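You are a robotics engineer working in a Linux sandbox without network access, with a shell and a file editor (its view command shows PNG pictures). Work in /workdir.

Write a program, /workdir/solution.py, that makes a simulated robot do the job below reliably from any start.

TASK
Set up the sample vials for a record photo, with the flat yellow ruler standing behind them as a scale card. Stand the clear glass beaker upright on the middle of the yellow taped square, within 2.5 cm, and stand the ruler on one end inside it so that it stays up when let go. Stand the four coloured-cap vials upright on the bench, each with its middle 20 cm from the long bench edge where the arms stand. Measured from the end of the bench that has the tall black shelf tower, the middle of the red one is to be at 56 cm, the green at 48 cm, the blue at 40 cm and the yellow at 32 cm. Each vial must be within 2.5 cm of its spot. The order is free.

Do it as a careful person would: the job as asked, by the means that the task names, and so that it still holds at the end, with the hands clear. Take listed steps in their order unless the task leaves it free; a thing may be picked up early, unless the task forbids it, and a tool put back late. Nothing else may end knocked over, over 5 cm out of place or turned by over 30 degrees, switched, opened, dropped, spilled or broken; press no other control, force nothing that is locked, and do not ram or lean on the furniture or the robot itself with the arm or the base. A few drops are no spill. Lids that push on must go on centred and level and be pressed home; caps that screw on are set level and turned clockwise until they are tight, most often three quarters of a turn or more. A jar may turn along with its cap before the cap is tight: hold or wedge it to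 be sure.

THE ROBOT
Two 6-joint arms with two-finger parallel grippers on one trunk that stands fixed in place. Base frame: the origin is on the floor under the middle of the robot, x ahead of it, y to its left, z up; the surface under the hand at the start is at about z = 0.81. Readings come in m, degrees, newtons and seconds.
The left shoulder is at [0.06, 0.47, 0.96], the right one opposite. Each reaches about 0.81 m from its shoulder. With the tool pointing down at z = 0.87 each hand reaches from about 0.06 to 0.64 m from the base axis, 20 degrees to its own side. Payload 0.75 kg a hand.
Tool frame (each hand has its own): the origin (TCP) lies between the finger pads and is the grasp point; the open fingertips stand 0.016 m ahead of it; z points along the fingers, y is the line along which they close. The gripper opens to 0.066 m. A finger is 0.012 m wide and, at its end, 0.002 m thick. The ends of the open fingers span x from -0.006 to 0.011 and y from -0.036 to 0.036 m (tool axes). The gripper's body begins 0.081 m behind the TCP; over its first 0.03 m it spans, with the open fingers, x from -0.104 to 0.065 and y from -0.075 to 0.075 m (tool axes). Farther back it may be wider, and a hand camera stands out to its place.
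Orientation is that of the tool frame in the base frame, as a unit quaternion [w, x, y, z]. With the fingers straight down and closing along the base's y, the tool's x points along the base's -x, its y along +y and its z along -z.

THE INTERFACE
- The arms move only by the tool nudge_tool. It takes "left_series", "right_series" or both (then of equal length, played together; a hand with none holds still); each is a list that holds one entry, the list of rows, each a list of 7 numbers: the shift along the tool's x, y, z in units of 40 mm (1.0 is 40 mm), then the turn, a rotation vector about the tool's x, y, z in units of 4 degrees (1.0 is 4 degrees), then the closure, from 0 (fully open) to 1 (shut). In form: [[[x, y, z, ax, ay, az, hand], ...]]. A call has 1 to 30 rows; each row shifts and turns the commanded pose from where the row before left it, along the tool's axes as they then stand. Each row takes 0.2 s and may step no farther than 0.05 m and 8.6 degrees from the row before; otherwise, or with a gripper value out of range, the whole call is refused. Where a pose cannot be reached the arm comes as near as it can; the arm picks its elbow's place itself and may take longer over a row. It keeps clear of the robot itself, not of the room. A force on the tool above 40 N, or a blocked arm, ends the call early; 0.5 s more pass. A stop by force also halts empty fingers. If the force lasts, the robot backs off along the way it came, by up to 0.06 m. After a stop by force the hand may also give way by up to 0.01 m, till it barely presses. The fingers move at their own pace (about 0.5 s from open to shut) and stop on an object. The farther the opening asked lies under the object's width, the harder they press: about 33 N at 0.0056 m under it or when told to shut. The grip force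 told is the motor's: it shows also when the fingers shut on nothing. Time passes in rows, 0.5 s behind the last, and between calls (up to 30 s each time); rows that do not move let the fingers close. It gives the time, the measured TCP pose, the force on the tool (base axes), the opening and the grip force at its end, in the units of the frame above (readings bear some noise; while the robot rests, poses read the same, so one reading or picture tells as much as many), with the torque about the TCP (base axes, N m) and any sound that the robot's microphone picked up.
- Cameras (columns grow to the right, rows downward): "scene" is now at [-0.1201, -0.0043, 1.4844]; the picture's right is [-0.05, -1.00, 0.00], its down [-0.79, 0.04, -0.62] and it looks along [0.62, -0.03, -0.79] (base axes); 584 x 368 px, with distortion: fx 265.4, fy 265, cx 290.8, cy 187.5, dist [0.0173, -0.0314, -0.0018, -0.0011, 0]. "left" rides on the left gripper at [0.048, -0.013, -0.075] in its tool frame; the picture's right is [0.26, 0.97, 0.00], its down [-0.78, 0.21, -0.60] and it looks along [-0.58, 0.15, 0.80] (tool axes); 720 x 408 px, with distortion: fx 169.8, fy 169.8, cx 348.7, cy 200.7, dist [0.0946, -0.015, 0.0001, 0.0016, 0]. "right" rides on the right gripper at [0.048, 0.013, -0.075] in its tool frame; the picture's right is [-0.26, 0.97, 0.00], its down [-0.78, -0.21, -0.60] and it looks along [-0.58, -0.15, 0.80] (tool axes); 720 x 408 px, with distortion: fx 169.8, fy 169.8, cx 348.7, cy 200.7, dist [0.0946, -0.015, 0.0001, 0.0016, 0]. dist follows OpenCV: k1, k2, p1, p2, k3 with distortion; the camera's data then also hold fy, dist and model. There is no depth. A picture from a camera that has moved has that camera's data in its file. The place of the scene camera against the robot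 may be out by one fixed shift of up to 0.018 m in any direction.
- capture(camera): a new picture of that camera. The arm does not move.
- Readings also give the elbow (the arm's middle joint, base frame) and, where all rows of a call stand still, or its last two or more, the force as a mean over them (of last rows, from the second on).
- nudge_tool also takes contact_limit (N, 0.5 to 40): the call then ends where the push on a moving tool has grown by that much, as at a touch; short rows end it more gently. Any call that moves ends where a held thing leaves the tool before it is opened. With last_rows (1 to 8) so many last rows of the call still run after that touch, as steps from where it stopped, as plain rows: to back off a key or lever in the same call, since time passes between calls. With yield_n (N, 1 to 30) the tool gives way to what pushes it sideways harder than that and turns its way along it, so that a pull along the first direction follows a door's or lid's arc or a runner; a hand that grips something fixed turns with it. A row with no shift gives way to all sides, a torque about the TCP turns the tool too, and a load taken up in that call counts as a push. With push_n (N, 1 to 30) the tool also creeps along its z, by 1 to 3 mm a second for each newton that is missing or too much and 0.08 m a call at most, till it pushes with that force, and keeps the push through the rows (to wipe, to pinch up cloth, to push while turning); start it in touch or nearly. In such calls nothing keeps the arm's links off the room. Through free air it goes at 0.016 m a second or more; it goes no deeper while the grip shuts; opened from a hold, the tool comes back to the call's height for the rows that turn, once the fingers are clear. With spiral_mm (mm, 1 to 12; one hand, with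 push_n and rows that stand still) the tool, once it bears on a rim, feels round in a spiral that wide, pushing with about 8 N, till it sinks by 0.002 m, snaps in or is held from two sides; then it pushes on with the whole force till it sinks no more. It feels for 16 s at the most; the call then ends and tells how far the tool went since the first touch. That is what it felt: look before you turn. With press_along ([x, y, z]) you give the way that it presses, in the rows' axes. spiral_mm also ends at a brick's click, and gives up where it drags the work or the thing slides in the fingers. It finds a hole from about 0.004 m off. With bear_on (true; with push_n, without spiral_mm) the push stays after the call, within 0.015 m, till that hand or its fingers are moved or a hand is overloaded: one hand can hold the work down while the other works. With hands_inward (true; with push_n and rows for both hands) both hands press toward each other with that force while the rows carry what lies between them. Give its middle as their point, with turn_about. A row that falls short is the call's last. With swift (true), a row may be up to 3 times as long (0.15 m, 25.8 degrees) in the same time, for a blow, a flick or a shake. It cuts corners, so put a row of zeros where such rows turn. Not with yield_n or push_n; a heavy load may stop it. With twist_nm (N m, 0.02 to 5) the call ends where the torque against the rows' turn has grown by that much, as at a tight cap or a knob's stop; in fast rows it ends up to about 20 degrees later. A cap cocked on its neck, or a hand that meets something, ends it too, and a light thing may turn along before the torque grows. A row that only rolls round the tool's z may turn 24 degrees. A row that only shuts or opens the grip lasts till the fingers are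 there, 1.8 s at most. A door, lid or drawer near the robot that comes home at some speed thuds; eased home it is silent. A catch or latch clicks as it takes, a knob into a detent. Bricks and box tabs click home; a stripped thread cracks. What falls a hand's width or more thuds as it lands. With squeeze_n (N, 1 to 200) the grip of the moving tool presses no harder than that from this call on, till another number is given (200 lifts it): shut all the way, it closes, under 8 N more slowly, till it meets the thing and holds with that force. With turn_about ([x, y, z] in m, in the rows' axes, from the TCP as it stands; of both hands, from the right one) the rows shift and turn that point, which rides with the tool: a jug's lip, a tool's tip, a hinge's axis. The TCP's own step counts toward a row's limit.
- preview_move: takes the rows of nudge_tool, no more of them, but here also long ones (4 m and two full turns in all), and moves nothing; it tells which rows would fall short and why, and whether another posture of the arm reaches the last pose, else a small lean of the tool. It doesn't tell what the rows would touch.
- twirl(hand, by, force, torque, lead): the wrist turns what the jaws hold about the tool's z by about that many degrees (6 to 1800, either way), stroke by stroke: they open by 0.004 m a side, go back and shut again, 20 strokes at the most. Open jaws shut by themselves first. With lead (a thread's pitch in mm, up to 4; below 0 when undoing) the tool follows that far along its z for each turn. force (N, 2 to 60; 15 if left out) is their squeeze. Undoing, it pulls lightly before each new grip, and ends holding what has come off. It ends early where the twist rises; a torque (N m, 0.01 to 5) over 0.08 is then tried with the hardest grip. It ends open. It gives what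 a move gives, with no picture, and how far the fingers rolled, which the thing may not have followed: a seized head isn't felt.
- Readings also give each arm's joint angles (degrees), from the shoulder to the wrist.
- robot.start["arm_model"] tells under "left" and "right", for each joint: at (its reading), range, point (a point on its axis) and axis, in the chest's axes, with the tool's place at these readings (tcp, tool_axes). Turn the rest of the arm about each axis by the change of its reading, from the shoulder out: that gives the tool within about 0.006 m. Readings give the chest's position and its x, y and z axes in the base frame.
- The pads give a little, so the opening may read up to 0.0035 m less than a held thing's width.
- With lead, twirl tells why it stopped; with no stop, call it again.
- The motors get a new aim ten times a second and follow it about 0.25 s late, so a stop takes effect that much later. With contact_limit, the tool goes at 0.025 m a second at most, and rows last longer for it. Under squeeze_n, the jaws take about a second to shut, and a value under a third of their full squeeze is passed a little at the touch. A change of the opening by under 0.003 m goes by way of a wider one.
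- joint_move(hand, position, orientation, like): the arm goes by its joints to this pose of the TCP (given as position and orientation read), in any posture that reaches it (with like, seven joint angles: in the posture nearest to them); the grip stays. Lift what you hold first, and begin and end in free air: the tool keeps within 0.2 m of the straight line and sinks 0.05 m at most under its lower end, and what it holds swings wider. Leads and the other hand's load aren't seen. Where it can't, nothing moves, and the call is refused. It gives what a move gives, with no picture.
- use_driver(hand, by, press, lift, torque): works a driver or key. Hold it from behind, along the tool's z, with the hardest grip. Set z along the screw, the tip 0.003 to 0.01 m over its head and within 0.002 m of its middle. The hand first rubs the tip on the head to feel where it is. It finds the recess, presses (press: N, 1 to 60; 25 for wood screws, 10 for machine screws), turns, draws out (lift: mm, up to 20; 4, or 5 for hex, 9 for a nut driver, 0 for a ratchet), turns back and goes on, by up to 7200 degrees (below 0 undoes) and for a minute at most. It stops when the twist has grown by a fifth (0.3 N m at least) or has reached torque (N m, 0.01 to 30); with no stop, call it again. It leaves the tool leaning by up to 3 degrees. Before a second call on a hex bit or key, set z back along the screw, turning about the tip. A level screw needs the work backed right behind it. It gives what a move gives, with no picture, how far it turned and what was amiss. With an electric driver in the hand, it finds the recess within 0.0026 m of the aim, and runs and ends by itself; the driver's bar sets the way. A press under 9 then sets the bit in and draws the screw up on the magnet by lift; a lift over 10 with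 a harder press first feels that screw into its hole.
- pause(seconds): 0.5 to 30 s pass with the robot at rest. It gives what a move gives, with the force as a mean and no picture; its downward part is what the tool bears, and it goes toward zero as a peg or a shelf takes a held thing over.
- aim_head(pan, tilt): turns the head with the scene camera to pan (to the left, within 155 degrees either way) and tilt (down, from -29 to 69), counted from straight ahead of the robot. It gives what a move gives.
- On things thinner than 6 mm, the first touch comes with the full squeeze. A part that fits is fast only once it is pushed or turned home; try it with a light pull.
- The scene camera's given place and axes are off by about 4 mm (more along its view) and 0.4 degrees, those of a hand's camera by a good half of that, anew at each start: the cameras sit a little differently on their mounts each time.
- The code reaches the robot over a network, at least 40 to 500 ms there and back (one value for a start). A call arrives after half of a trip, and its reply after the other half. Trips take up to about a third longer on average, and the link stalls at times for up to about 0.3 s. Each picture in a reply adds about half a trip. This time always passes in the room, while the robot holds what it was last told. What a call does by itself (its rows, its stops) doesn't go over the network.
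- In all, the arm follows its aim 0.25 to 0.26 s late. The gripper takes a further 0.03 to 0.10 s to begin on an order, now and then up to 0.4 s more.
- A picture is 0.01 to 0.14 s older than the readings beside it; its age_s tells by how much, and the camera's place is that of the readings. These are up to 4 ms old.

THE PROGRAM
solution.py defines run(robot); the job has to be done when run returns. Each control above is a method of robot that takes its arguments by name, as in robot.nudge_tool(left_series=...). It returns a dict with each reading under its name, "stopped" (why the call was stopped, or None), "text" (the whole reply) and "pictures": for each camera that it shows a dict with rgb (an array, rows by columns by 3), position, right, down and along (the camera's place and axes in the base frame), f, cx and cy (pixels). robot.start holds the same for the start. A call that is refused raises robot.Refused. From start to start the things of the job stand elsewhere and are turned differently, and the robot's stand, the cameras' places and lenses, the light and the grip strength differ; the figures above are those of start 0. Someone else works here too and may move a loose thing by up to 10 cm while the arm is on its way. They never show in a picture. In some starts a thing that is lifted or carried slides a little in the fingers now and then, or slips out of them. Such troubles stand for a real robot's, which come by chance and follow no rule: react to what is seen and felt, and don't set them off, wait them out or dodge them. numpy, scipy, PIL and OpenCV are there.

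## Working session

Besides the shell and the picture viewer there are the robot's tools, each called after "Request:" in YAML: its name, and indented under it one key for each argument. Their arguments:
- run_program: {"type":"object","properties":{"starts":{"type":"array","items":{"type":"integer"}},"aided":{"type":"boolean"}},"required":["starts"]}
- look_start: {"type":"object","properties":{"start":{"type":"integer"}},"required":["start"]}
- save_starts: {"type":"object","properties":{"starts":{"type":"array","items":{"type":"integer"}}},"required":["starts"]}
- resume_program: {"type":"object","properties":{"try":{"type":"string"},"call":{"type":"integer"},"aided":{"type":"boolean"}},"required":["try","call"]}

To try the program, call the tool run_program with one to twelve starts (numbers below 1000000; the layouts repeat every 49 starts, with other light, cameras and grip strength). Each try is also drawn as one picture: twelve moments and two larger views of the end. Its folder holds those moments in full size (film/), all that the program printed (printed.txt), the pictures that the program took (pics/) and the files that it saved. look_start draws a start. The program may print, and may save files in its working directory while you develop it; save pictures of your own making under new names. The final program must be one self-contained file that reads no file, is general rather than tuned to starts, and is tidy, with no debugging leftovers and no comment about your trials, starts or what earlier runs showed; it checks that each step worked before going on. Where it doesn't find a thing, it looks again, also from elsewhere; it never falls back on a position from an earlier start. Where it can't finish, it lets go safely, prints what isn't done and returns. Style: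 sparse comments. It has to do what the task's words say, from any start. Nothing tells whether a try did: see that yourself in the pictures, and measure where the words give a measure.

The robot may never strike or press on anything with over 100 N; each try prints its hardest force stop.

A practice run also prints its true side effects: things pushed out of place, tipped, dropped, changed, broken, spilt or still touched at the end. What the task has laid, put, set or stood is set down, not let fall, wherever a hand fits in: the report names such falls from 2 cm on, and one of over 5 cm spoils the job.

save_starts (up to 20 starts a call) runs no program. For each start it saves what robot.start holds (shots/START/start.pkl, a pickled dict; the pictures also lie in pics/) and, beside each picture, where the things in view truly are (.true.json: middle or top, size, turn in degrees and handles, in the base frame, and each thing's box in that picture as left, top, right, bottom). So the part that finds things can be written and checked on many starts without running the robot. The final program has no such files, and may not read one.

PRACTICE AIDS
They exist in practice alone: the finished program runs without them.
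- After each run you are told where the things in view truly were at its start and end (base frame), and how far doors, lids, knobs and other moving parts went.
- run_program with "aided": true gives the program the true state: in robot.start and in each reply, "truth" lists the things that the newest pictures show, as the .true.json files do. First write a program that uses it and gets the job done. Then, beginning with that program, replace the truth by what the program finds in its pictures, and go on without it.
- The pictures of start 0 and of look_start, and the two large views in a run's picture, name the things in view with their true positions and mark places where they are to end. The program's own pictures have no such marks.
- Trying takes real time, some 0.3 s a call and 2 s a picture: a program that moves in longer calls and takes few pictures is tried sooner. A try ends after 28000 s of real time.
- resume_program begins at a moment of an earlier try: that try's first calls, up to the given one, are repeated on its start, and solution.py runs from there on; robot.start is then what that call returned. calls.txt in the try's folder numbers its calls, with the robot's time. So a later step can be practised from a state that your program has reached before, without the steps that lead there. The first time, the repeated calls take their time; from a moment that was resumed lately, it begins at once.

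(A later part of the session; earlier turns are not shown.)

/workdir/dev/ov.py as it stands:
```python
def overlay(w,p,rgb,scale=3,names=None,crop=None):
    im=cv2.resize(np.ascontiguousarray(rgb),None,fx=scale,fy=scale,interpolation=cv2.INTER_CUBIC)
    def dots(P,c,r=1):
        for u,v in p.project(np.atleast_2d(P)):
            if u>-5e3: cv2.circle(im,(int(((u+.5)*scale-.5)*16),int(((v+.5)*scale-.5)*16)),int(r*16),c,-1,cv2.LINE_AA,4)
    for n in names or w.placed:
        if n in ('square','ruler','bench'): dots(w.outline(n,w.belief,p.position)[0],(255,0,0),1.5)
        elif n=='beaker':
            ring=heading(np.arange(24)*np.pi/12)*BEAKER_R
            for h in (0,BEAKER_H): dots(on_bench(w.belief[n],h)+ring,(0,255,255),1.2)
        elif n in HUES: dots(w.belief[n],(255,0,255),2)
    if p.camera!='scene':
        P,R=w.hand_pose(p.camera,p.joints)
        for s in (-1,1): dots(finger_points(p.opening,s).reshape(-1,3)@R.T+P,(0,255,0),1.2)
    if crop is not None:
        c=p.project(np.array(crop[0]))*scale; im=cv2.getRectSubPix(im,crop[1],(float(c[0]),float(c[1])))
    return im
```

```bash
cd /workdir; cat src/b_world.py | tail -n +331
```

```text
            response = aside(-0.75) - aside(0.75)
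        peak = (response / (1 + 0.5 * (steps / gate) ** 2))[:, 2:-2].argmax(1) + 2
        rows = np.arange(len(peak))[:, None]
        window = peak[:, None] + np.arange(-2, 3)
        top = response[rows[:, 0], peak]
        weight = np.maximum(response[rows, window] - 0.5 * top[:, None], 0) + 1e-9
        offset = (weight * steps[window]).sum(1) / weight.sum(1)
        found = picture.shows(pixels + offset[:, None] * normal)
        if name == "bench":
            return normal, offset, found & (top > 25)
        inside = pixels + (offset[:, None] - 1.5 * (name == "ruler")) * normal
        return normal, offset, found & (top > 12) & (picture.sample(picture.yellowish, inside) > 0.5)

    def track(self, picture, names=None):
        """Fits the belief to a picture. Gives, for each thing in view, the share that was seen."""
        belief = self.belief
        names = [name for name in ("square", "ruler", "bench", *HUES)
                 if name in self.placed and (names is None or name in names)]
        if not names:
            return {}
        mean = self.rough_fit(picture, names)
        for gate in (6, 4, 3, 3):
            pixels, J, owner, index, state = self.linearise(picture, names, mean)
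            rows, misses, seen = [np.zeros((0, len(index)))], [np.zeros(0)], {}
            for name in names:
                mine = owner == name
                shown = self.in_view(picture, name, state, pixels[mine])
                if not shown.any():
                    continue
                if name in HUES:
                    scale = picture.pixel_size(state[name])
                    blobs = picture.blobs(name)
                    blobs = blobs[np.abs(np.log(blobs[:, 2] / (2 * CAP_R * scale + 0.8))) < 0.55]
                    gaps = np.linalg.norm(blobs[:, :2] - pixels[mine], axis=1)
                    seen[name] = float(gaps.min(initial=np.inf) < gate + 0.003 * scale)
                    if not seen[name]:
                        continue
                    slope, miss = J[mine][0], blobs[gaps.argmin(), :2] - pixels[mine][0]
                    sigma, outlier = 0.4 + 0.0005 * scale, np.linalg.norm(miss)
                else:
                    normal, offset, found = self.find_edges(picture, name, pixels[mine], state, gate)
                    found &= shown
                    seen[name] = (found & (np.abs(offset) < 1.5)).sum() / max(shown.sum(), 6)
                    if gate == 3 and seen[name] < 0.2:
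                        continue
                    slope, miss = np.einsum("pa,pak->pk", normal, J[mine])[found], offset[found]
                    sigma, outlier = 0.8, miss
                weight = np.ones(len(miss)) / sigma / np.sqrt(1 + (outlier / (0.5 * gate * sigma)) ** 2)
                rows.append(slope * weight[:, None])
                misses.append(miss * weight)
            rows = np.vstack(rows)
            innovation = np.concatenate(misses) + rows @ (mean - belief.mean)[index]
            mean = belief.mean + belief.gain(index, rows) @ innovation
        belief.absorb(index, rows, innovation)
        self.repose(picture)
        return seen

    def track_beaker(self, picture, reach):
        """Fits the belief to the beaker's outline in a close picture, if it is there."""
        believed = on_bench(self.belief["beaker"])
        score, foot = best_near(lambda feet: beaker_score(picture, feet) - 400 * (feet[:, 2] - BENCH_Z) ** 2,
                                believed, [reach] * 3, reach / 9)
        if score < 0.23:
            self.false_beakers.append(believed)
            return False
        marks = foot + BEAKER_MARKS
        found = picture.project(marks)
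        pixels, J, _, index, _ = self.linearise(picture, ["beaker"], self.belief.mean)
        usable = picture.shows(found, -40) & (pixels[:, 0] > -5e3)
        sigma = (1.0 + 0.002 * picture.pixel_size(marks))[usable, None]
        self.belief.absorb(index, (J[usable] / sigma[..., None]).reshape(-1, len(index)),
                           ((found - pixels)[usable] / sigma).ravel())
        self.repose(picture)
        return True

    def beaker_stayed(self, scene):
        """Whether the beaker's outline shows about as well as it did in the last overview."""
        now, before = (best_near(lambda feet: beaker_score(picture, feet), on_bench(self.belief["beaker"]),
                                 [0.004, 0.004, 0], 0.002)[0] for picture in (scene, self.overview))
        return now > 0.35 * before

    def put(self, name, mean, spread):
        self.belief.reset(name, mean, spread)
        self.placed.add(name)

    def stand(self, name, xy):
        self.lying[name] = None
        if name == "beaker":
            self.put(name, xy[:2], [0.004, 0.004])
        else:
            self.put(name, on_bench(xy, CAP_AT), [0.005, 0.005, 0.001])

    def loosen(self, name, spread=(0.002, 0.002)):
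        """Widens a block's uncertainty, as for a thing that may have been nudged."""
        index = self.belief.index[name][:len(spread)]
        self.belief.cov[index, index] += np.square(spread)

    def loosen_grip(self):
        """Allows for the held ruler having slid along its length or swung between the pads."""
        along = np.r_[ruler_axes(self.belief["ruler"])[:, 0], 0, 0, 0]
        index = self.belief.index["ruler"]
        self.belief.cov[np.ix_(index, index)] += np.outer(along, along) * 0.012 ** 2
        self.loosen("ruler", [0.002, 0.0, 0.002, 0.02, 0.05, 0.03])

    def put_ruler(self, pose, spread, hand=None):
        """Notes the ruler's pose: in the base frame, or in the frame of the hand that holds it."""
        self.ruler_hand = hand
        self.put("ruler", np.r_[pose[0], Rotation.from_matrix(pose[1]).as_euler("ZYX")], spread)

    def find_square(self, picture):
        place, fit = match_yellow(picture, square_pattern, 0.10, np.radians(np.arange(-42, 45, 6)))
        if fit > 0.3:
            self.put("square", place, [0.02, 0.02, 0.06])

    def find_lying_ruler(self, picture):
        place, fit = match_yellow(picture, ruler_pattern, 0.18, np.radians(np.arange(0, 180, 3)))
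        if fit > 0.6:
            self.put_ruler((on_bench(place, RULER_T / 2), turn(UP * place[2])),
                           [0.008, 0.008, 0.0002, 0.03, 0.001, 0.001])
        else:
            self.placed.discard("ruler")

    def find_standing_ruler(self, pictures):
        if "beaker" not in self.placed:
            return False
        line = np.outer(np.linspace(-0.05, 0.145, 14), [1, 0, 0])
        poses = [standing_ruler(self.belief["beaker"], yaw, lean)
                 for yaw in np.radians(np.arange(0, 360, 4)) for lean in np.radians(np.arange(20, 39, 3))]
        points = np.array([carried(pose, line) for pose in poses])
        score = 0.0
        for picture in pictures:
            pixels = picture.project(points)
            yellow = picture.sample(picture.yellowish, pixels)
            score += np.where(picture.shows(pixels), yellow, 0.5).mean(1) / len(pictures)
        if score.max() > 0.62:
            self.put_ruler(poses[score.argmax()], [0.008, 0.008, 0.004, 0.1, 0.05, 0.1])
        return score.max() > 0.62

    def ruler_stands(self):
        if not {"ruler", "beaker"} <= self.placed:
            return False
        middle, axes = self.ruler_pose()
        foot = middle - RULER_L / 2 * axes[:, 0]
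        return (axes[2, 0] > 0.7 and foot[2] < BENCH_Z + 0.025
                and np.linalg.norm(foot[:2] - self.belief["beaker"]) < BEAKER_R + 0.008)

    def find_border(self, picture, out, spans):
        """Strength and distance from the square of the first straight rise to the wide, pale floor."""
        distances = np.arange(0.09, 0.9, 0.002)
        points = on_bench(self.belief["square"]) + distances[:, None, None] * out + np.outer(spans, np.cross(UP, out))
        pixels = [picture.project(points + k * out) for k in (-0.004, 0.004, 0.05)]
        inner, outer, beyond = (picture.sample(picture.light, where) for where in pixels)
        beyond = np.where(picture.shows(pixels[2]), beyond, outer)
        rise = np.clip(np.minimum(outer, beyond) - inner, 0, 1) * picture.shows(pixels[0]) * picture.shows(pixels[1])
        if "ruler" in self.placed:
            middle, axes = self.ruler_pose()
            rise *= (np.abs((points - middle) @ axes)[..., :2] > [RULER_L / 2 + 0.015, RULER_W / 2 + 0.015]).any(-1)
        score = np.convolve(np.sort(rise, axis=1)[:, 3:-3].mean(1), np.ones(3) / 3, "same")
        first = np.argmax(score > 0.25)
        peak = first + score[first:first + 6].argmax()
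        return score[peak], distances[peak]

    def find_bench(self, scene, overhead):
        """Finds the corner of the near edge and the tower's end, which is on the robot's right."""
        square, along = self.belief["square"], np.linspace(-0.15, 0.15, 16)
        end_fit, to_end, yaw = max((*self.find_border(scene, heading(yaw - np.pi / 2), along - 0.1), yaw)
                                   for yaw in square[2] + np.radians(np.arange(-4, 4.1, 0.5)))
        edges = [self.find_border(picture, -heading(yaw), along + middle)
                 for picture in overhead for middle in (-0.3, -0.15, 0.0, 0.15, 0.3)]
        edges = [distance for fit, distance in edges if fit > 0.25]
        agreeing = max(([d for d in edges if abs(d - one) < 0.015] for one in edges), key=len, default=[])
        if end_fit > 0.25 and len(agreeing) > max(1, len(edges) / 2):
            corner = on_bench(square) + to_end * heading(yaw - np.pi / 2) - np.mean(agreeing) * heading(yaw)
            self.put("bench", [*corner[:2], yaw], [0.012, 0.008, 0.015])

    def is_bare(self, spot):
        """Whether the last overview shows nothing but dark bench round the spot."""
        picture = self.overview
        disc = on_bench(spot) + np.vstack([r * heading(np.arange(24) * np.pi / 12) for r in (0.015, 0.03, 0.045)])
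        bench = np.median(picture.sample(picture.light, bench_view(picture, 0.0, 0.02, (0.3, 0.6), (-0.3, 0.3))[2]))
        return np.mean(picture.sample(picture.light, picture.project(disc)) > bench + 0.8) < 0.03

    def within_reach(self, point):
        return 0.15 < point[0] < 0.85 and min(
            np.linalg.norm((point - arm.shoulder)[:2]) for arm in self.arms.values()) < 0.80

    def best_vial(self, pictures, colour, may_lie=True):
        """The likeliest vial of a colour: its score, its cap's place and, if it lies, its yaw."""
        best = (-np.inf, None, None)
        for picture in pictures:
            for blob in picture.blobs(colour):
                cap = picture.at_height(blob[:2], CAP_AT)
                if not (self.within_reach(cap) and picture.shows(blob[:2])):
                    continue
                options = [(vial_score(pictures, colour, cap, UP), cap, None)]
                cap = picture.at_height(blob[:2], VIAL_R)
                if may_lie and 0.5 < blob[2] / (2 * CAP_R * picture.pixel_size(cap) + 0.8) < 1.8:
                    options += [(vial_score(pictures, colour, cap, heading(yaw)) - 0.2, cap, yaw)
                                for yaw in np.radians(np.arange(0, 360, 15))]
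                best = max([best] + options, key=lambda b: b[0])
        return best

    def find_vial(self, pictures, colour, may_lie=True):
        score, cap, yaw = self.best_vial(pictures, colour, may_lie)
        if score < 0.55:
            self.placed.discard(colour)
            return
        if colour not in self.placed or np.linalg.norm(cap - self.belief[colour]) > 0.007:
            self.put(colour, cap, [0.008, 0.008, 0.001])
        self.lying[colour] = yaw

    def find_beaker(self, pictures):
        """Picks the likeliest outline, favouring the last known place over those found empty."""
        weights = np.array([3.0 if picture.camera == "scene" else 1.0 for picture in pictures])
        score = lambda feet, faint=True: weights @ [beaker_score(p, feet, faint) for p in pictures] / weights.sum()
        grid = on_bench(np.stack(np.meshgrid(np.arange(0.24, 0.85, 0.005), np.arange(-0.65, 0.65, 0.005)), -1))
        coarse = np.array([score(row) for row in grid], np.float32)
        peaks = coarse == cv2.dilate(coarse, np.ones((9, 9), np.uint8))
        spots = [spot for spot in grid[peaks][np.argsort(-coarse[peaks])] if self.within_reach(spot)][:8]
        last = [on_bench(self.belief["beaker"])] if "beaker" in self.placed else []
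        near = lambda foot, others: sum(np.linalg.norm(foot - other) < 0.025 for other in others)
        found = [best_near(score, spot, [0.006, 0.006, 0], 0.002) for spot in spots + last]
        merit, foot = max(((fit + 0.03 * near(foot, last) - 0.04 * near(foot, self.false_beakers), foot)
                           for fit, foot in found), key=lambda f: f[0])
        if merit > 0.06:
            self.stand("beaker", best_near(lambda feet: score(feet, False), foot, [0.006, 0.006, 0], 0.002)[1])
        else:
            self.placed.discard("beaker")
```

```bash
cd /workdir; cat src/c_plan.py src/d_hand.py
```

```text
def box_points(low, high, step):
    spans = [np.linspace(a, b, int(np.ceil((b - a) / step)) + 1) for a, b in zip(low, high)]
    points = np.array(list(itertools.product(*spans)))
    return points[(np.isclose(points, low) | np.isclose(points, high)).any(1)]


def cylinder_points(radius, height, step=0.005):
    ring = radius * heading(np.linspace(0, 2 * np.pi, int(6.3 * radius / step) + 1, endpoint=False))
    return np.vstack([ring + level * UP for level in np.linspace(0, height, int(height / step) + 1)])


BODY = box_points([-0.104, -0.075, -0.150], [0.065, 0.075, -0.081], 0.010)
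SHAPES = {"beaker": cylinder_points(BEAKER_R + 0.002, BEAKER_H),
          "ruler": box_points([-RULER_L / 2, -RULER_W / 2, 0], [RULER_L / 2, RULER_W / 2, 0], 0.006),
          **{colour: cylinder_points(VIAL_R, VIAL_H) for colour in HUES}}
JAWS = {"beaker": 0.028, "ruler": 0.056, **{colour: 0.040 for colour in HUES}}
HELD_WIDTHS = {"beaker": (0.0015, 0.013), "ruler": (0.029, 0.037), **{colour: (0.009, 0.018) for colour in HUES}}
LEAST_GAP, LONGEST_REACH, LEAST_BEND = 0.007, 0.563, np.radians(14)
LIFT, HOVER = 0.025, 0.055

Plan = collections.namedtuple("Plan", "cost hand name grip pick place slant", defaults=[None])
Lookout = collections.namedtuple("Lookout", "pan x y yaw tilt")
LOOKOUTS = [Lookout(-3, 0.30, 0.41, 45, 42), Lookout(-15, 0.33, 0.27, 10, 25),
            Lookout(12, 0.42, 0.46, 70, 30), Lookout(-28, 0.32, 0.45, 15, 15)]


def gripper_points(opening):
    return np.vstack([finger_points(opening, side, 6).reshape(-1, 3) for side in (-1, 1)] + [BODY])


def lookout_pose(hand, lookout=LOOKOUTS[0]):
    side = 1 if hand == "left" else -1
    return (np.array([lookout.x, lookout.y * side, BENCH_Z + 0.26]),
            tool_axes(np.radians(-lookout.yaw * side), np.radians(lookout.tilt)))


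def view_pose(name, grasp):
    """Where the hand's camera has the whole thing in sight above the fingers."""
    ahead = grasp[1][:, 2] * [1, 1, 0]
    return shifted(grasp, 0.085 * UP - (0.12 if name == "beaker" else 0.05) * ahead)


def is_upright(frame):
    return frame[1][2, 2] > 0.5


def vial_grips():
    for tilt in np.radians([0, 10, 20, 28, 35, 40, 45]):
        axes = tool_axes(0.0, tilt)
        yield ((tilt - 0.35) / 0.5) ** 2, (0.032 * UP - 0.006 * axes[:, 2], axes)


def fallen_vial_grips(raising):
    """Grips with the fingers' corner at the bench: slanted to raise the vial, else from above."""
    slants = ((52, 0), (56, 0), (44, 1), (40, 1)) if raising else ((90, 0), (110, 0), (90, 1), (70, 1))
    for (tilt, flipped), roll in itertools.product(slants, (0,) if raising else (0, -0.2, 0.2)):
        axes = tool_axes(0.0, np.radians(tilt)) @ turn(UP * np.pi * flipped)
        corner = max((axes @ [x, 0, TIP] for x in FINGER[0, 1:3]), key=lambda point: point[0])
        place = np.array([VIAL_R - 0.001 - 0.012 * abs(roll), 0, 0.021]) - corner
        yield 15 * abs(roll), compose((np.zeros(3), turn(UP * roll)), (place, axes))


def beaker_grips():
    """Pinches of the wall at the rim, shallower as the tool leans so the fingers clear the rim."""
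    for (tilt, depth), side in itertools.product(
            ((15, 0.023), (25, 0.021), (35, 0.018), (43, 0.016), (50, 0.014), (56, 0.012)), (1, -1)):
        axes = tool_axes(0.0, np.radians(tilt))
        corner = np.array([0.42 * depth * np.tan(np.radians(tilt + 11)), side * (BEAKER_R - 0.002), BEAKER_H - depth])
        yield ((tilt - 15) / 22) ** 2 + 0.2 * (side < 0), (corner - axes @ [FINGER[0, 2], 0, TIP], axes)


def ruler_grips(raising):
    """Grips across the ruler with the fingertips on the bench; its +x end is the one to be raised.

    Only a steep grip of its middle holds it firmly. The others serve to draw it nearer.
    """
    tilts, places = ([0, 4, 8, 12], [0]) if raising else ([0, 8, 20, 32], [0, -0.05, -0.10])
    for tilt, along in itertools.product(np.radians(tilts), places):
        axes = tool_axes(0.0, tilt)
        tip = np.array([along, 0, FINGER[0, 2] * np.sin(tilt) - RULER_T / 2])
        yield (tilt / (0.14 if raising else 0.3)) ** 2 - 30 * along, (tip - TIP * axes[:, 2], axes)


def insertion(beaker, yaw, lean):
    """The ruler's poses: short of the beaker, over it, inside it, on its floor, leaning."""
    steep = min(lean, np.radians(12))
    over = standing_ruler(beaker, yaw, steep, BEAKER_H + 0.025)
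    over = shifted(over, 0.007 * heading(yaw))
    inside = standing_ruler(beaker, yaw, min(lean, np.radians(17)), 0.02)
    return [shifted(over, -0.07 * heading(yaw)), over, inside,
            shifted(inside, -0.02 * UP), standing_ruler(beaker, yaw, lean)]


class Planner:
    """Chooses hands, grips and paths that stay within easy reach and clear of the things."""

    def __init__(self, world):
        self.world = world

    def obstacles(self, without=()):
        names = [name for name in SHAPES if name in self.world.placed and name not in without]
        return cKDTree(np.vstack([carried(self.world.frame(name), SHAPES[name]) for name in names] + [-UP]))

    def load(self, name):
        """The things that move when this one is carried."""
        return {name, "ruler"} if name == "beaker" and self.world.ruler_stands() else {name}

    @staticmethod
    def crowding(tree, poses, shape):
        gap = min(tree.query(carried(pose, shape), distance_upper_bound=0.03)[0].min() for pose in poses)
        return np.inf if gap < LEAST_GAP else (max(0.025 - gap, 0) / 0.008) ** 2

    def strain(self, hand, poses):
        arm = self.world.arms[hand]
        reach = max(np.linalg.norm(arm.wrist(*pose)) for pose in poses)
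        if reach > LONGEST_REACH:
            return np.inf
        bend = min(arm.bend(*pose) for pose in poses)
        if bend < LEAST_BEND:
            return np.inf
        return (max(reach - 0.50, 0) / 0.03) ** 2 + (max(0.5 - bend, 0) / 0.25) ** 2

    def joints_along(self, hand, q, waypoints):
        """The joints at the end of a path, or None if the arm cannot follow it smoothly."""
        arm = self.world.arms[hand]
        for pose in trace(waypoints, 0.03):
            q = self.world.joints_for(hand, *pose, q)
            if (q[4] < LEAST_BEND - 0.05 or np.linalg.norm(arm.wrist(*pose)) > LONGEST_REACH + 0.008
                    or (q < arm.range[:, 0] + 0.08).any() or (q > arm.range[:, 1] - 0.08).any()):
                return None
        return q

    def route(self, hand, q, start, goal, shape, tree):
        """The lowest and straightest clear path: its waypoints and the joints at its end."""
        across = unit(np.cross(UP, goal[0] - start[0]))
        floor = min(start[0][2], goal[0][2])
        best = (np.inf, None, None)
        lowest = lambda poses: min(carried(pose, shape)[:, 2].min() for pose in poses)
        swing = turn(UP * wrap(facing(goal) - facing(start)))
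        midway = (blend(start, goal, 0.5)[1], swing @ start[1], swing.T @ goal[1])
        for lift, aside, order in itertools.product((0, 0.035, 0.085, 0.14), (0, -0.05, 0.05, -0.1, 0.1), range(3)):
            cost = 50 * lift + 8 * abs(aside) + 0.3 * order
            if cost >= best[0] or (order and np.allclose(midway[1], goal[1], atol=0.15)):
                continue
            a, b = (shifted(pose, max(floor + lift - pose[0][2], 0) * UP) for pose in (start, goal))
            waypoints = [start, a, ((a[0] + b[0]) / 2 + aside * across, midway[order]), b, goal]
            if lowest(trace(waypoints[1:4], 0.02)) < BENCH_Z + 0.015:
                continue
            cost += self.crowding(tree, trace(waypoints, 0.012), shape)
            end = self.joints_along(hand, q, waypoints) if cost < best[0] else None
            if end is not None:
                best = (cost, waypoints, end)
        return best[1:]

    def stances(self, hand, grip, frames, shape, tree):
        """The frames at which the hand can have the thing in this grip, with their costs, best first."""
        arm, found = self.world.arms[hand], []
        for frame in frames:
            grasp = compose(frame, grip)
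            cost = self.strain(hand, [grasp, shifted(grasp, HOVER * UP)])
            if cost < np.inf and carried(grasp, BODY)[:, 2].min() > BENCH_Z + 0.010:
                cost += (wrap(facing(grasp) - arm.azimuth(grasp[0])) / 1.3) ** 2
                found.append((cost + self.crowding(tree, [grasp, shifted(grasp, HOVER * UP)], shape), frame))
        return sorted((f for f in found if f[0] < np.inf), key=lambda f: f[0])

    def variants(self, hand, name, frame):
        """The frames that describe the same resting place."""
        if name == "ruler":
            return [frame, (frame[0], frame[1] @ turn(UP * np.pi))]
        if not is_upright(frame):
            return [frame]
        azimuth = self.world.arms[hand].azimuth(frame[0])
        return [(frame[0], turn(UP * (azimuth + yaw))) for yaw in np.radians(np.arange(-168, 181, 12))]

    def carries(self, name, start, goal):
        """Ways to take a thing from one resting place to another, cheapest first."""
        around, tree, plans = self.obstacles({name}), self.obstacles(self.load(name)), []
        if tree.query(carried(goal, SHAPES[name]))[0].min() < LEAST_GAP:
            return []
        if name in HUES:
            grips = vial_grips() if is_upright(start) else fallen_vial_grips(is_upright(goal))
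        else:
            grips = beaker_grips() if name == "beaker" else ruler_grips(False)
        shape = gripper_points(JAWS[name])
        for hand, (cost, grip) in itertools.product(HANDS, grips):
            picks = self.stances(hand, grip, self.variants(hand, name, start), shape, around)
            places = self.stances(hand, grip, self.variants(hand, name, goal), shape, tree) if picks else []
            for (a, pick), (b, place) in itertools.product(picks[:4], places[:4]):
                ends = compose(pick, grip), compose(place, grip)
                between = 0.2 * self.strain(hand, [blend(*ends, share) for share in (0.25, 0.5, 0.75)])
                if between < np.inf or not is_upright(start):
                    plans.append(Plan(cost + a + b + min(between, 3), hand, name, grip, pick, place))
        return sorted(plans, key=lambda plan: plan.cost)

    def insertions(self, start):
        """Ways to stand the ruler in the beaker; a slant is the yaw and lean at which it is let go."""
        tree, plans, shape = self.obstacles({"ruler"}), [], gripper_points(JAWS["ruler"])
        beaker, back = self.world.belief["beaker"], self.world.belief["bench"][2]
        for hand, (cost, grip) in itertools.product(HANDS, ruler_grips(True)):
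            picks, slants = self.stances(hand, grip, self.variants(hand, "ruler", start), shape, tree), []
            for yaw, lean in itertools.product(np.radians(np.arange(-64, 65, 8)), np.radians([26, 21, 16, 11])):
                poses = [compose(frame, grip) for frame in insertion(beaker, back + yaw, lean)]
                strain = self.strain(hand, poses) if picks else np.inf
                if strain < np.inf:
                    slants.append((strain + self.crowding(tree, poses[-2:], shape) + (yaw / 0.6) ** 2
                                   + ((0.46 - lean) / 0.13) ** 2, (back + yaw, lean)))
            slants = sorted(slant for slant in slants if slant[0] < np.inf)
            plans += [Plan(cost + a + b, hand, "ruler", grip, pick, None, slant)
                      for (a, pick), (b, slant) in itertools.product(picks, slants[:3])]
        return sorted(plans, key=lambda plan: plan.cost)

    @staticmethod
    def loaded_shape(plan):
        """The gripper with the thing in it; a raised ruler may swing between the pads."""
        return np.vstack([gripper_points(0.02)]
                         + [(SHAPES[plan.name] @ turn([0, swing, 0]) - plan.grip[0]) @ plan.grip[1]
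                            for swing in ((-0.4, 0, 0.4) if plan.slant else (0,))])

    def workable(self, plan):
        """Whether the arm can follow the plan from its parking place to the release."""
        hand, name, world = plan.hand, plan.name, self.world
        grasp = compose(plan.pick, plan.grip)
        view, lifted = view_pose(name, grasp), shifted(grasp, LIFT * UP)
        _, q = self.route(hand, world.posture[hand], lookout_pose(hand), view,
                          gripper_points(JAWS[name]), self.obstacles())
        if plan.slant:
            ending = [compose(frame, plan.grip) for frame in insertion(world.belief["beaker"], *plan.slant)]
        else:
            ending = [shifted(compose(plan.place, plan.grip), height * UP) for height in (LIFT, 0, HOVER)]
        if q is not None:
            q = self.joints_along(hand, q, [view, grasp, lifted])
        if q is not None:
            _, q = self.route(hand, q, lifted, ending[0], self.loaded_shape(plan), self.obstacles(self.load(name)))
        return q is not None and self.joints_along(hand, q, ending) is not None

    def first_workable(self, plans):
        return next(filter(self.workable, plans), None)

    def stopovers(self, name, start):
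        """Resting places from which a thing may be easier to finish with."""
        world, tree = self.world, self.obstacles({name})
        edge, _, yaw = world.belief["bench"]
        if name == "ruler":
            return [(on_bench([edge + 0.08, y], RULER_T / 2), turn(UP * (yaw + np.pi / 2)))
                    for y in np.arange(-3, 4) * 0.06]
        spots = [on_bench([edge + depth, y]) for depth in (0.08, 0.14, 0.20, 0.25) for y in np.arange(-4, 5) * 0.07]
        spots = [spot for spot in spots if np.linalg.norm(spot - start[0]) > 0.03 and world.is_bare(spot)
                 and tree.query(spot + SHAPES[name])[0].min() > 0.03]
        if is_upright(start):
            return [(spot, np.eye(3)) for spot in spots]
        middle, frames = on_bench(carried(start, 0.021 * UP)), []
        for spot in [middle] + sorted(spots, key=lambda spot: np.linalg.norm(spot - middle))[:16]:
            inward = world.arms["left" if spot[1] > 0 else "right"].azimuth(spot) + np.pi
            frames += [(spot, np.eye(3))] + [lying_vial(spot, inward + turned, 0.021) for turned in (-0.7, 0, 0.7)]
        return frames

    def plan(self, name, goal):
        """The best plan to stand a thing on the goal, or the first of two that do it by a stopover."""
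        def finishes(frame):
            return self.insertions(frame) if name == "ruler" else self.carries(name, frame, (on_bench(goal), np.eye(3)))

        start = self.world.frame(name)
        direct = self.first_workable(finishes(start)[:30])
        if direct and direct.cost < 9:
            return direct
        relays = []
        for stop in self.stopovers(name, start):
            first = self.carries(name, start, stop)
            second = first and finishes(stop)
            if second:
                relays.append((first[0].cost + second[0].cost + 4, first, second))
        for cost, first, second in sorted(relays, key=lambda relay: relay[0])[:12]:
            if direct and direct.cost < cost:
                break
            plan = self.first_workable(second[:6]) and self.first_workable(first[:6])
            if plan:
                return plan
        return direct


class Hand:
    """Moves one arm along true poses, making up for the sag and friction of its joints."""

    LAG = np.radians([[-0.15, 0.0, -0.3, -0.3, -0.2, -0.3], [0.15, 0.0, 0.9, 0.3, 0.7, 0.3]])
    SHOULDER_LAG_PER_M = np.radians(6.0)

    def __init__(self, robot, world, name):
        self.robot, self.world, self.name, self.arm = robot, world, name, world.arms[name]
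        self.closure, self.learnt, self.trail = 0.0, np.zeros((2, 6)), []
        self.read(robot.start)
        self.command = self.reading

    def read(self, reply):
        w, *xyz = reply[self.name + "_orientation"]
        self.reading = np.array(reply[self.name + "_position"]), Rotation.from_quat([*xyz, w]).as_matrix()
        self.joints = reply[self.name + "_joint angles"]
        self.q = self.arm.solve(*self.reading, np.radians(self.joints)[Arm.JOINTS])
        self.opening = reply[self.name + "_gripper_width"]
        self.world.note_posture(self.name, self.q)

    @property
    def pose(self):
        return self.world.hand_pose(self.name, self.q)

    def aim(self, q, way):
        """The pose to command so that joints moving in the given ways (0: at rest) come to q."""
        rising, falling = self.LAG + self.learnt
        falling[1] += self.SHOULDER_LAG_PER_M * np.linalg.norm(self.arm.wrist(*self.arm.pose(q))[:2])
        return self.arm.pose(q - (rising + falling) / 2 + way * (falling - rising) / 2)

    def send(self, aims, closures=None):
        rows = []
        for aim, closure in zip(aims, closures or itertools.repeat(self.closure)):
            for pose in trace([self.command, aim], 0.036):
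                shift, axes = relative(self.command, pose)
                rows.append([*(shift / 0.04).tolist(), *(np.degrees(turn_of(axes)) / 4).tolist(), float(closure)])
                self.command, self.closure = pose, closure
        for first in range(0, len(rows), 30):
            reply = self.robot.nudge_tool(**{self.name + "_series": [rows[first:first + 30]]})
            self.read(reply)
            if reply["stopped"]:
                self.command = self.reading
                raise Trouble(f"the {self.name} arm was stopped: {reply['stopped']}")

    def follow(self, waypoints, step=0.022, learn=0.3):
        """Goes through the waypoints, then rests with the joints' friction unloaded."""
        q, anchor, way, aims = self.q, self.q, np.zeros(6), []
        for pose in trace([self.pose] + waypoints, step):
            self.trail.append(pose)
            q = self.world.joints_for(self.name, *pose, q)
            moved = np.abs(q - anchor) > 0.0012
            way, anchor = np.where(moved, np.sign(q - anchor), way), np.where(moved, q, anchor)
            aims += [self.aim(q, way)] if aims else [self.aim(self.q, way), self.aim(q, way)]
        self.send(aims + aims[-1:] * 3 + [self.aim(q, 0)])
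        if np.abs(self.q - q).max() > 0.2:
            raise Trouble(f"the {self.name} arm did not follow its path")
        miss = np.clip(self.q - q, -0.02, 0.02)
        self.learnt = np.clip(self.learnt + learn * np.array([way > 0, way < 0]) * miss, -0.03, 0.03)

    def retrace(self):
        """Goes back along the trail, to the last pose that lies clear above its beginning."""
        misses = [np.linalg.norm(p - self.pose[0]) + 0.25 * np.linalg.norm(turn_of(R @ self.pose[1].T))
                  for p, R in self.trail]
        way_back = self.trail[:np.argmin(misses)][::-1]
        self.follow([pose for pose in way_back if np.linalg.norm(pose[0] - self.trail[0][0]) > 0.012])

    def holds(self, name):
        return self.closure > 0.99 and HELD_WIDTHS[name][0] <= self.opening <= HELD_WIDTHS[name][1]

    def settle(self, pose, tolerance=0.002):
        for _ in range(4):
            shift, axes = relative(self.pose, pose)
            if np.linalg.norm(shift) < tolerance and np.linalg.norm(turn_of(axes)) < 0.025:
                return
            self.follow([pose], 0.008, 0.7)

    def touch_down(self, pose, margin=0.015):
        """Lowers the tool past the pose until something bears it, or by the margin at most."""
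        for depth in np.arange(0.006, margin + 0.006, 0.004):
            target = shifted(pose, -depth * UP)
            self.follow([target], 0.005, 0.0)
            if self.pose[0][2] > target[0][2] + 0.0035:
                return

    def set_jaws(self, opening, rows=1):
        """Opens or shuts the fingers while the arm rests where it is."""
        closures = np.linspace(self.closure, 1 - opening / OPEN, rows + 1)[1:].tolist()
        self.send([self.aim(self.q, 0)] * (rows + 2), closures + closures[-1:] * 2)

    def jump(self, pose):
        """Goes by the joints, which also brings the commanded pose back in step."""
        q = self.world.joints_for(self.name, *pose, self.arm.zero)
        self.command = self.aim(q, 0)
        *xyz, w = Rotation.from_matrix(self.command[1]).as_quat().tolist()
        like = np.insert(np.degrees(q), 2, 0.0).tolist()
        self.read(self.robot.joint_move(hand=self.name, position=self.command[0].tolist(),
                                        orientation=[w, *xyz], like=like))
```

```bash
cd /workdir; cat dev/build.py dev/wrap.py dev/rep.py dev/x2.py dev/ed.py dev/t1.py dev/mo.py; ls runs/015*; tail -5 runs/015_start*/printed.txt
```

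```text
import sys,glob
src=''.join(open(f).read() for f in sorted(glob.glob('/workdir/src/*.py')))
if 'final' not in sys.argv:
    p=open('/workdir/dev/p1.py').read(); d=p[p.index('def desc'):p.index('if __name__')]
    src+=open('/workdir/dev/wrap.py').read().replace('OVERLAY\n',open('/workdir/dev/ov.py').read()).replace('DESC\n',d)
    for x in sys.argv[1:]: src+=open(x).read()
open('/workdir/solution.py','w').write(src); compile(src,'s','exec')
import dis,builtins,types
ns={}; code=compile(''.join(open(f).read() for f in sorted(glob.glob('/workdir/src/*.py'))),'s','exec'); exec(code,ns)
def walk(c):
    for i in dis.get_instructions(c):
        if i.opname=='LOAD_GLOBAL' and i.argval not in ns and not hasattr(builtins,i.argval): print('UNDEFINED',i.argval,c.co_name)
    for k in c.co_consts:
        if isinstance(k,types.CodeType): walk(k)
walk(code); print('built',src.count('\n'),'lines')


# ---- development logging ----
import pickle, traceback, time as _time
np.set_printoptions(precision=1, suppress=True, linewidth=220)
_LOG=[]; _T=open('trace.txt','w'); _S={'n':0,'truth':None}
def _p(*a): _T.write(' '.join(map(str,a))+'\n'); _T.flush()
class _R:
    def __init__(s,r): s._r=r; s.start=r.start; s.Refused=r.Refused; _LOG.append(('start',{},r.start))
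    def __getattr__(s,n):
        f=getattr(s._r,n)
        def g(**k):
            o=f(**k); _LOG.append((n,k,o)); _S['n']+=1
            if 'left_position' in o: _S['last']=o
            if o.get('stopped'): _p('   STOP',o['text'][:400])
            if n=='capture' and o.get('truth'): _p('      T',' '.join(f"{t['name'][-5:]}{(np.array(t['centre'])*1e3).round().astype(int)}t{t.get('tilt')}" for t in o['truth'] if 'centre' in t and t['name'] in('sample vial','lab beaker','ruler') and (t.get('tilt') or t['foot_top_z'][0]>.8125)))
            if n=='capture': _S['rgb']=o['pictures'][k['camera']]['rgb']; _S['truth']=o.get('truth')
            return o
        return g
def _wrap(cls,name,after):
    f=getattr(cls,name)
    def g(s,*a,**k):
        r=f(s,*a,**k); after(s,r,*a,**k); return r
    setattr(cls,name,g)
def _follow(s,r,way,*a,**k):
    p,R=s.pose; o=_S['last']
    _p(f"  #{_S['n']} {s.name[0]} to",(way[-1][0]*1e3).round(),'err',(p-way[-1][0])*1e3,'rot %.1f'%np.degrees(np.linalg.norm(turn_of(R@way[-1][1].T))),'F',np.array(o[s.name+'_contact_force']).round(),'w %.1f'%(s.opening*1e3),a)
    _LOG.append(('follow',dict(hand=s.name,q=s.q,goal=s.world.joints_for(s.name,*way[-1],s.q),learnt=s.learnt.copy(),args=a),{}))
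_wrap(Hand,'follow',_follow)
_wrap(Hand,'set_jaws',lambda s,r,o,*a:_p(f"  #{_S['n']} {s.name[0]} jaws {o} -> {s.opening*1e3:.1f}",_S['last'][s.name+'_finger_force'],(s.pose[0]*1e3)))
OVERLAY
def _look(s,r,c): r.rgb=_S['rgb']; r.n=_S['n']; _LOG.append(('look',dict(world=pickle.dumps({k:(v.__dict__ if k=='belief' else v) for k,v in s.world.__dict__.items() if k not in('arms','overview')}),opening=getattr(r,'opening',0)),{}))
_wrap(Job,'look',_look)
def _save(w,p):
    if hasattr(p,'rgb'): cv2.imwrite(f'ov{p.n:03d}_{p.camera}.jpg',overlay(w,p,p.rgb,2)[...,::-1])
def _track(s,r,p,*a): _p(f'  #{getattr(p,"n",0)} see {p.camera}',' '.join(f'{k[:2]}{v:.1f}' for k,v in r.items())); _save(s,p)
_wrap(World,'track',_track)
_wrap(World,'track_beaker',lambda s,r,p,*a:(_p('     beaker',r,s.belief['beaker']*1e3,'score %.2f'%beaker_score(p,on_bench(s.belief['beaker'])[None])[0]),_save(s,p)))
def _survey(s,r,*a):
    w=s.world; _p('SURVEY t=%.0f'%_S['last']['time_s'],' '.join(f"{n[:3]}{(w.belief[n][:3 if n=='ruler' else 2]*1e3).round()}{'L' if w.lying.get(n) is not None else ''}" for n in sorted(w.placed)),'ruler',np.degrees(w.belief['ruler'][3:]) if 'ruler' in w.placed else None,'benchyaw %.1f'%np.degrees(w.belief['bench'][2]) if 'bench' in w.placed else '')
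_wrap(Job,'survey',_survey)
DESC
_wrap(Job,'next_plan',lambda s,r,*a:_p('PLAN',desc(s.world,r or None)))
_print=print
def print(*a): _p('PRINT',*a); _print(*a)
_run=run
def run(robot):
    try: _run(_R(robot))
    except Exception: _p(traceback.format_exc()); print('CRASH',traceback.format_exc()[-300:])
    finally: pickle.dump(_LOG,open('log.pkl','wb'))
# short report of a run: plans, troubles, true tilts in hand
import sys,glob,re
for d in sorted(glob.glob(f'/workdir/runs/{sys.argv[1]}*')):
    L=open(d+'/trace.txt').read().split('\n'); out=[]
    for i,l in enumerate(L):
        if l.startswith('PLAN'): out.append(' '.join(l.split()[1:4]))
        if l.startswith(('PRINT','   STOP','Trace')): out.append('** '+[x for x in L[:i] if x.startswith('  #')][-1].split()[0]+' '+l.strip()[:110])
        for m in re.finditer(r'(eaker|vial)\[[^\]]*\]t(\d+)',l):
            t=f'({m[1][0]}{m[2]})'
            if 3<int(m[2])<88 or (88<=int(m[2]) and '(v90)' not in out[-3:]): out.append(t if int(m[2])<88 else '(v90)')
    print(d.split('/')[-1],' | '.join(out))

_prep=Job.prepare
def _tip(self):
    _prep(self); w=self.world; rng=np.random.default_rng(int(abs(self.robot.start['left_position'][0])*1e4))
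    for c in ('blue','red','yellow','green'):
        self.survey(); plan=self.planner.plan(c,self.goal(c))
        if not plan: continue
        hand=self.hands[plan.hand]
        try:
            self.take(hand,plan); p,R=hand.pose
            hand.follow([(p+0.015*UP,R)],0.008)
            for _ in range(20):
                pose=(p+0.015*UP,turn(0.45*heading(rng.uniform(0,6.28)))@R)
                if self.planner.joints_along(hand.name,hand.q,[hand.pose,pose]) is not None and carried(pose,BODY)[:,2].min()>BENCH_Z+.035: break
            hand.follow([pose],0.012); hand.set_jaws(0.05,1); hand.follow([shifted(hand.pose,.05*UP)],.01)
        except Trouble as t: print('exp',t)
        w.placed.discard(c); self.park(hand)
Job.prepare=_tip
Job.ORDER=("blue","yellow","green","red")
def sub(f,*pairs):
    p='/workdir/src/'+f; s=open(p).read()
    for a,b in zip(pairs[::2],pairs[1::2]):
        assert s.count(a)==1,(f,s.count(a),a)
        s=s.replace(a,b)
    open(p,'w').write(s)
def cut(f,a,b,new):
    p='/workdir/src/'+f; s=open(p).read(); i=s.index(a); j=s.index(b,i) if b else len(s)
    open(p,'w').write(s[:i]+new+s[j:])
exec(open('rd.py').read())
st,C,X=load(sys.argv[1]); h=sys.argv[2]
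for n in range(int(sys.argv[3]),int(sys.argv[4])+1):
    name,k,o=C[n]
    if name=='capture': continue
    print(n,(np.array(o[h+'_position'])*1e3).round(1),'w%.1f'%(o[h+'_gripper_width']*1e3),o[h+'_finger_force'],'F',o[h+'_contact_force'],[(t['name'][:5],t['centre'],t['yaw'],t['tilt'],t['foot_top_z']) for t in o.get('truth') or [] if t['name'] in sys.argv[5:]])
import sys,glob,cv2
exec(open('rd.py').read())
run=glob.glob(f'/workdir/runs/{sys.argv[1]}*')[0]; cols=int(sys.argv[2]); scale=float(sys.argv[3])
ims=[]; crop=None; C=None
for n in sys.argv[4:]:
    if ',' in n: crop=[int(v)*2 for v in n.split(',')]; continue
    raw=n.endswith('r'); n=n.rstrip('r')
    f=glob.glob(f'{run}/ov{int(n):03d}_*.jpg')
    if f and not raw: im=cv2.imread(f[0])[...,::-1].copy()
    else:
        if C is None: st,C,X=load(sys.argv[1])
        im=cv2.resize(list(C[int(n)][2]['pictures'].values())[0]['rgb'],None,fx=2,fy=2,interpolation=cv2.INTER_CUBIC)
    if crop: im=im[crop[1]:crop[3],crop[0]:crop[2]].copy()
    cv2.putText(im,n,(10,40),0,1.3,(0,255,0),2); ims.append(im)
mosaic(ims,cols,'a.png',scale)
runs/015_start10:
calls.txt
film
film.png
log.pkl
ov004_scene.jpg
ov005_right.jpg
ov006_left.jpg
ov007_scene.jpg
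ov008_right.jpg
ov009_left.jpg
ov011_left.jpg
ov014_left.jpg
ov017_left.jpg
ov036_scene.jpg
ov037_right.jpg
ov038_left.jpg
ov040_left.jpg
ov043_left.jpg
ov046_left.jpg
ov066_scene.jpg
ov067_right.jpg
ov068_left.jpg
ov070_left.jpg
ov073_left.jpg
ov076_left.jpg
ov099_scene.jpg
ov100_right.jpg
ov101_left.jpg
ov103_left.jpg
ov106_left.jpg
ov109_left.jpg
ov133_scene.jpg
ov134_right.jpg
ov135_left.jpg
ov137_left.jpg
ov140_left.jpg
ov143_left.jpg
ov164_scene.jpg
ov165_right.jpg
ov166_left.jpg
ov168_left.jpg
ov171_left.jpg
ov174_left.jpg
ov197_scene.jpg
ov198_right.jpg
ov199_left.jpg
ov201_left.jpg
ov204_left.jpg
ov207_left.jpg
ov228_scene.jpg
ov229_right.jpg
ov230_left.jpg
ov232_left.jpg
ov235_left.jpg
ov238_left.jpg
pics
printed.txt
solution.py
trace.txt

runs/015_start14:
calls.txt
film
film.png
log.pkl
ov004_scene.jpg
ov005_right.jpg
ov006_left.jpg
ov007_scene.jpg
ov008_right.jpg
ov009_left.jpg
ov011_left.jpg
ov014_left.jpg
ov017_left.jpg
ov037_scene.jpg
ov038_right.jpg
ov039_left.jpg
ov041_right.jpg
ov044_right.jpg
ov047_right.jpg
ov068_scene.jpg
ov069_right.jpg
ov070_left.jpg
ov072_right.jpg
ov075_right.jpg
ov078_right.jpg
ov098_scene.jpg
ov099_right.jpg
ov100_left.jpg
ov102_right.jpg
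ov105_right.jpg
ov108_right.jpg
ov128_scene.jpg
ov129_right.jpg
ov130_left.jpg
ov132_left.jpg
ov135_left.jpg
ov138_left.jpg
ov160_scene.jpg
ov161_right.jpg
ov162_left.jpg
ov164_right.jpg
ov167_right.jpg
ov170_right.jpg
ov185_scene.jpg
ov186_right.jpg
ov187_left.jpg
ov188_scene.jpg
ov189_right.jpg
ov190_left.jpg
pics
printed.txt
solution.py
trace.txt

runs/015_start5:
calls.txt
film
film.png
log.pkl
ov004_scene.jpg
ov005_right.jpg
ov006_left.jpg
ov007_scene.jpg
ov008_right.jpg
ov009_left.jpg
ov011_left.jpg
ov014_left.jpg
ov017_left.jpg
ov037_scene.jpg
ov038_right.jpg
ov039_left.jpg
ov041_left.jpg
ov044_left.jpg
ov047_left.jpg
ov069_scene.jpg
ov070_right.jpg
ov071_left.jpg
ov073_left.jpg
ov076_left.jpg
ov079_left.jpg
ov100_scene.jpg
ov101_right.jpg
ov102_left.jpg
ov104_left.jpg
ov107_left.jpg
ov110_left.jpg
ov116_scene.jpg
ov117_right.jpg
ov118_left.jpg
ov120_left.jpg
ov123_left.jpg
ov126_left.jpg
ov147_scene.jpg
ov148_right.jpg
ov149_left.jpg
ov151_left.jpg
ov154_left.jpg
ov157_left.jpg
ov177_scene.jpg
ov178_right.jpg
ov179_left.jpg
ov181_left.jpg
ov184_left.jpg
ov187_left.jpg
ov209_scene.jpg
ov210_right.jpg
ov211_left.jpg
ov213_left.jpg
ov216_left.jpg
ov219_left.jpg
pics
printed.txt
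solution.py
trace.txttail: option used in invalid context -- 5
```

```bash
cd /workdir/dev; python3 build.py; free -m; df -h /workdir | tail -1; du -sh /workdir/runs
```

```text
built 1618 lines
               total        used        free      shared  buff/cache   available
Mem:            3984         372        3515          13         321        3612
Swap:              0           0           0
/dev/vda        252G  2.9G   79G   4% /
1.4G	/workdir/runs
```

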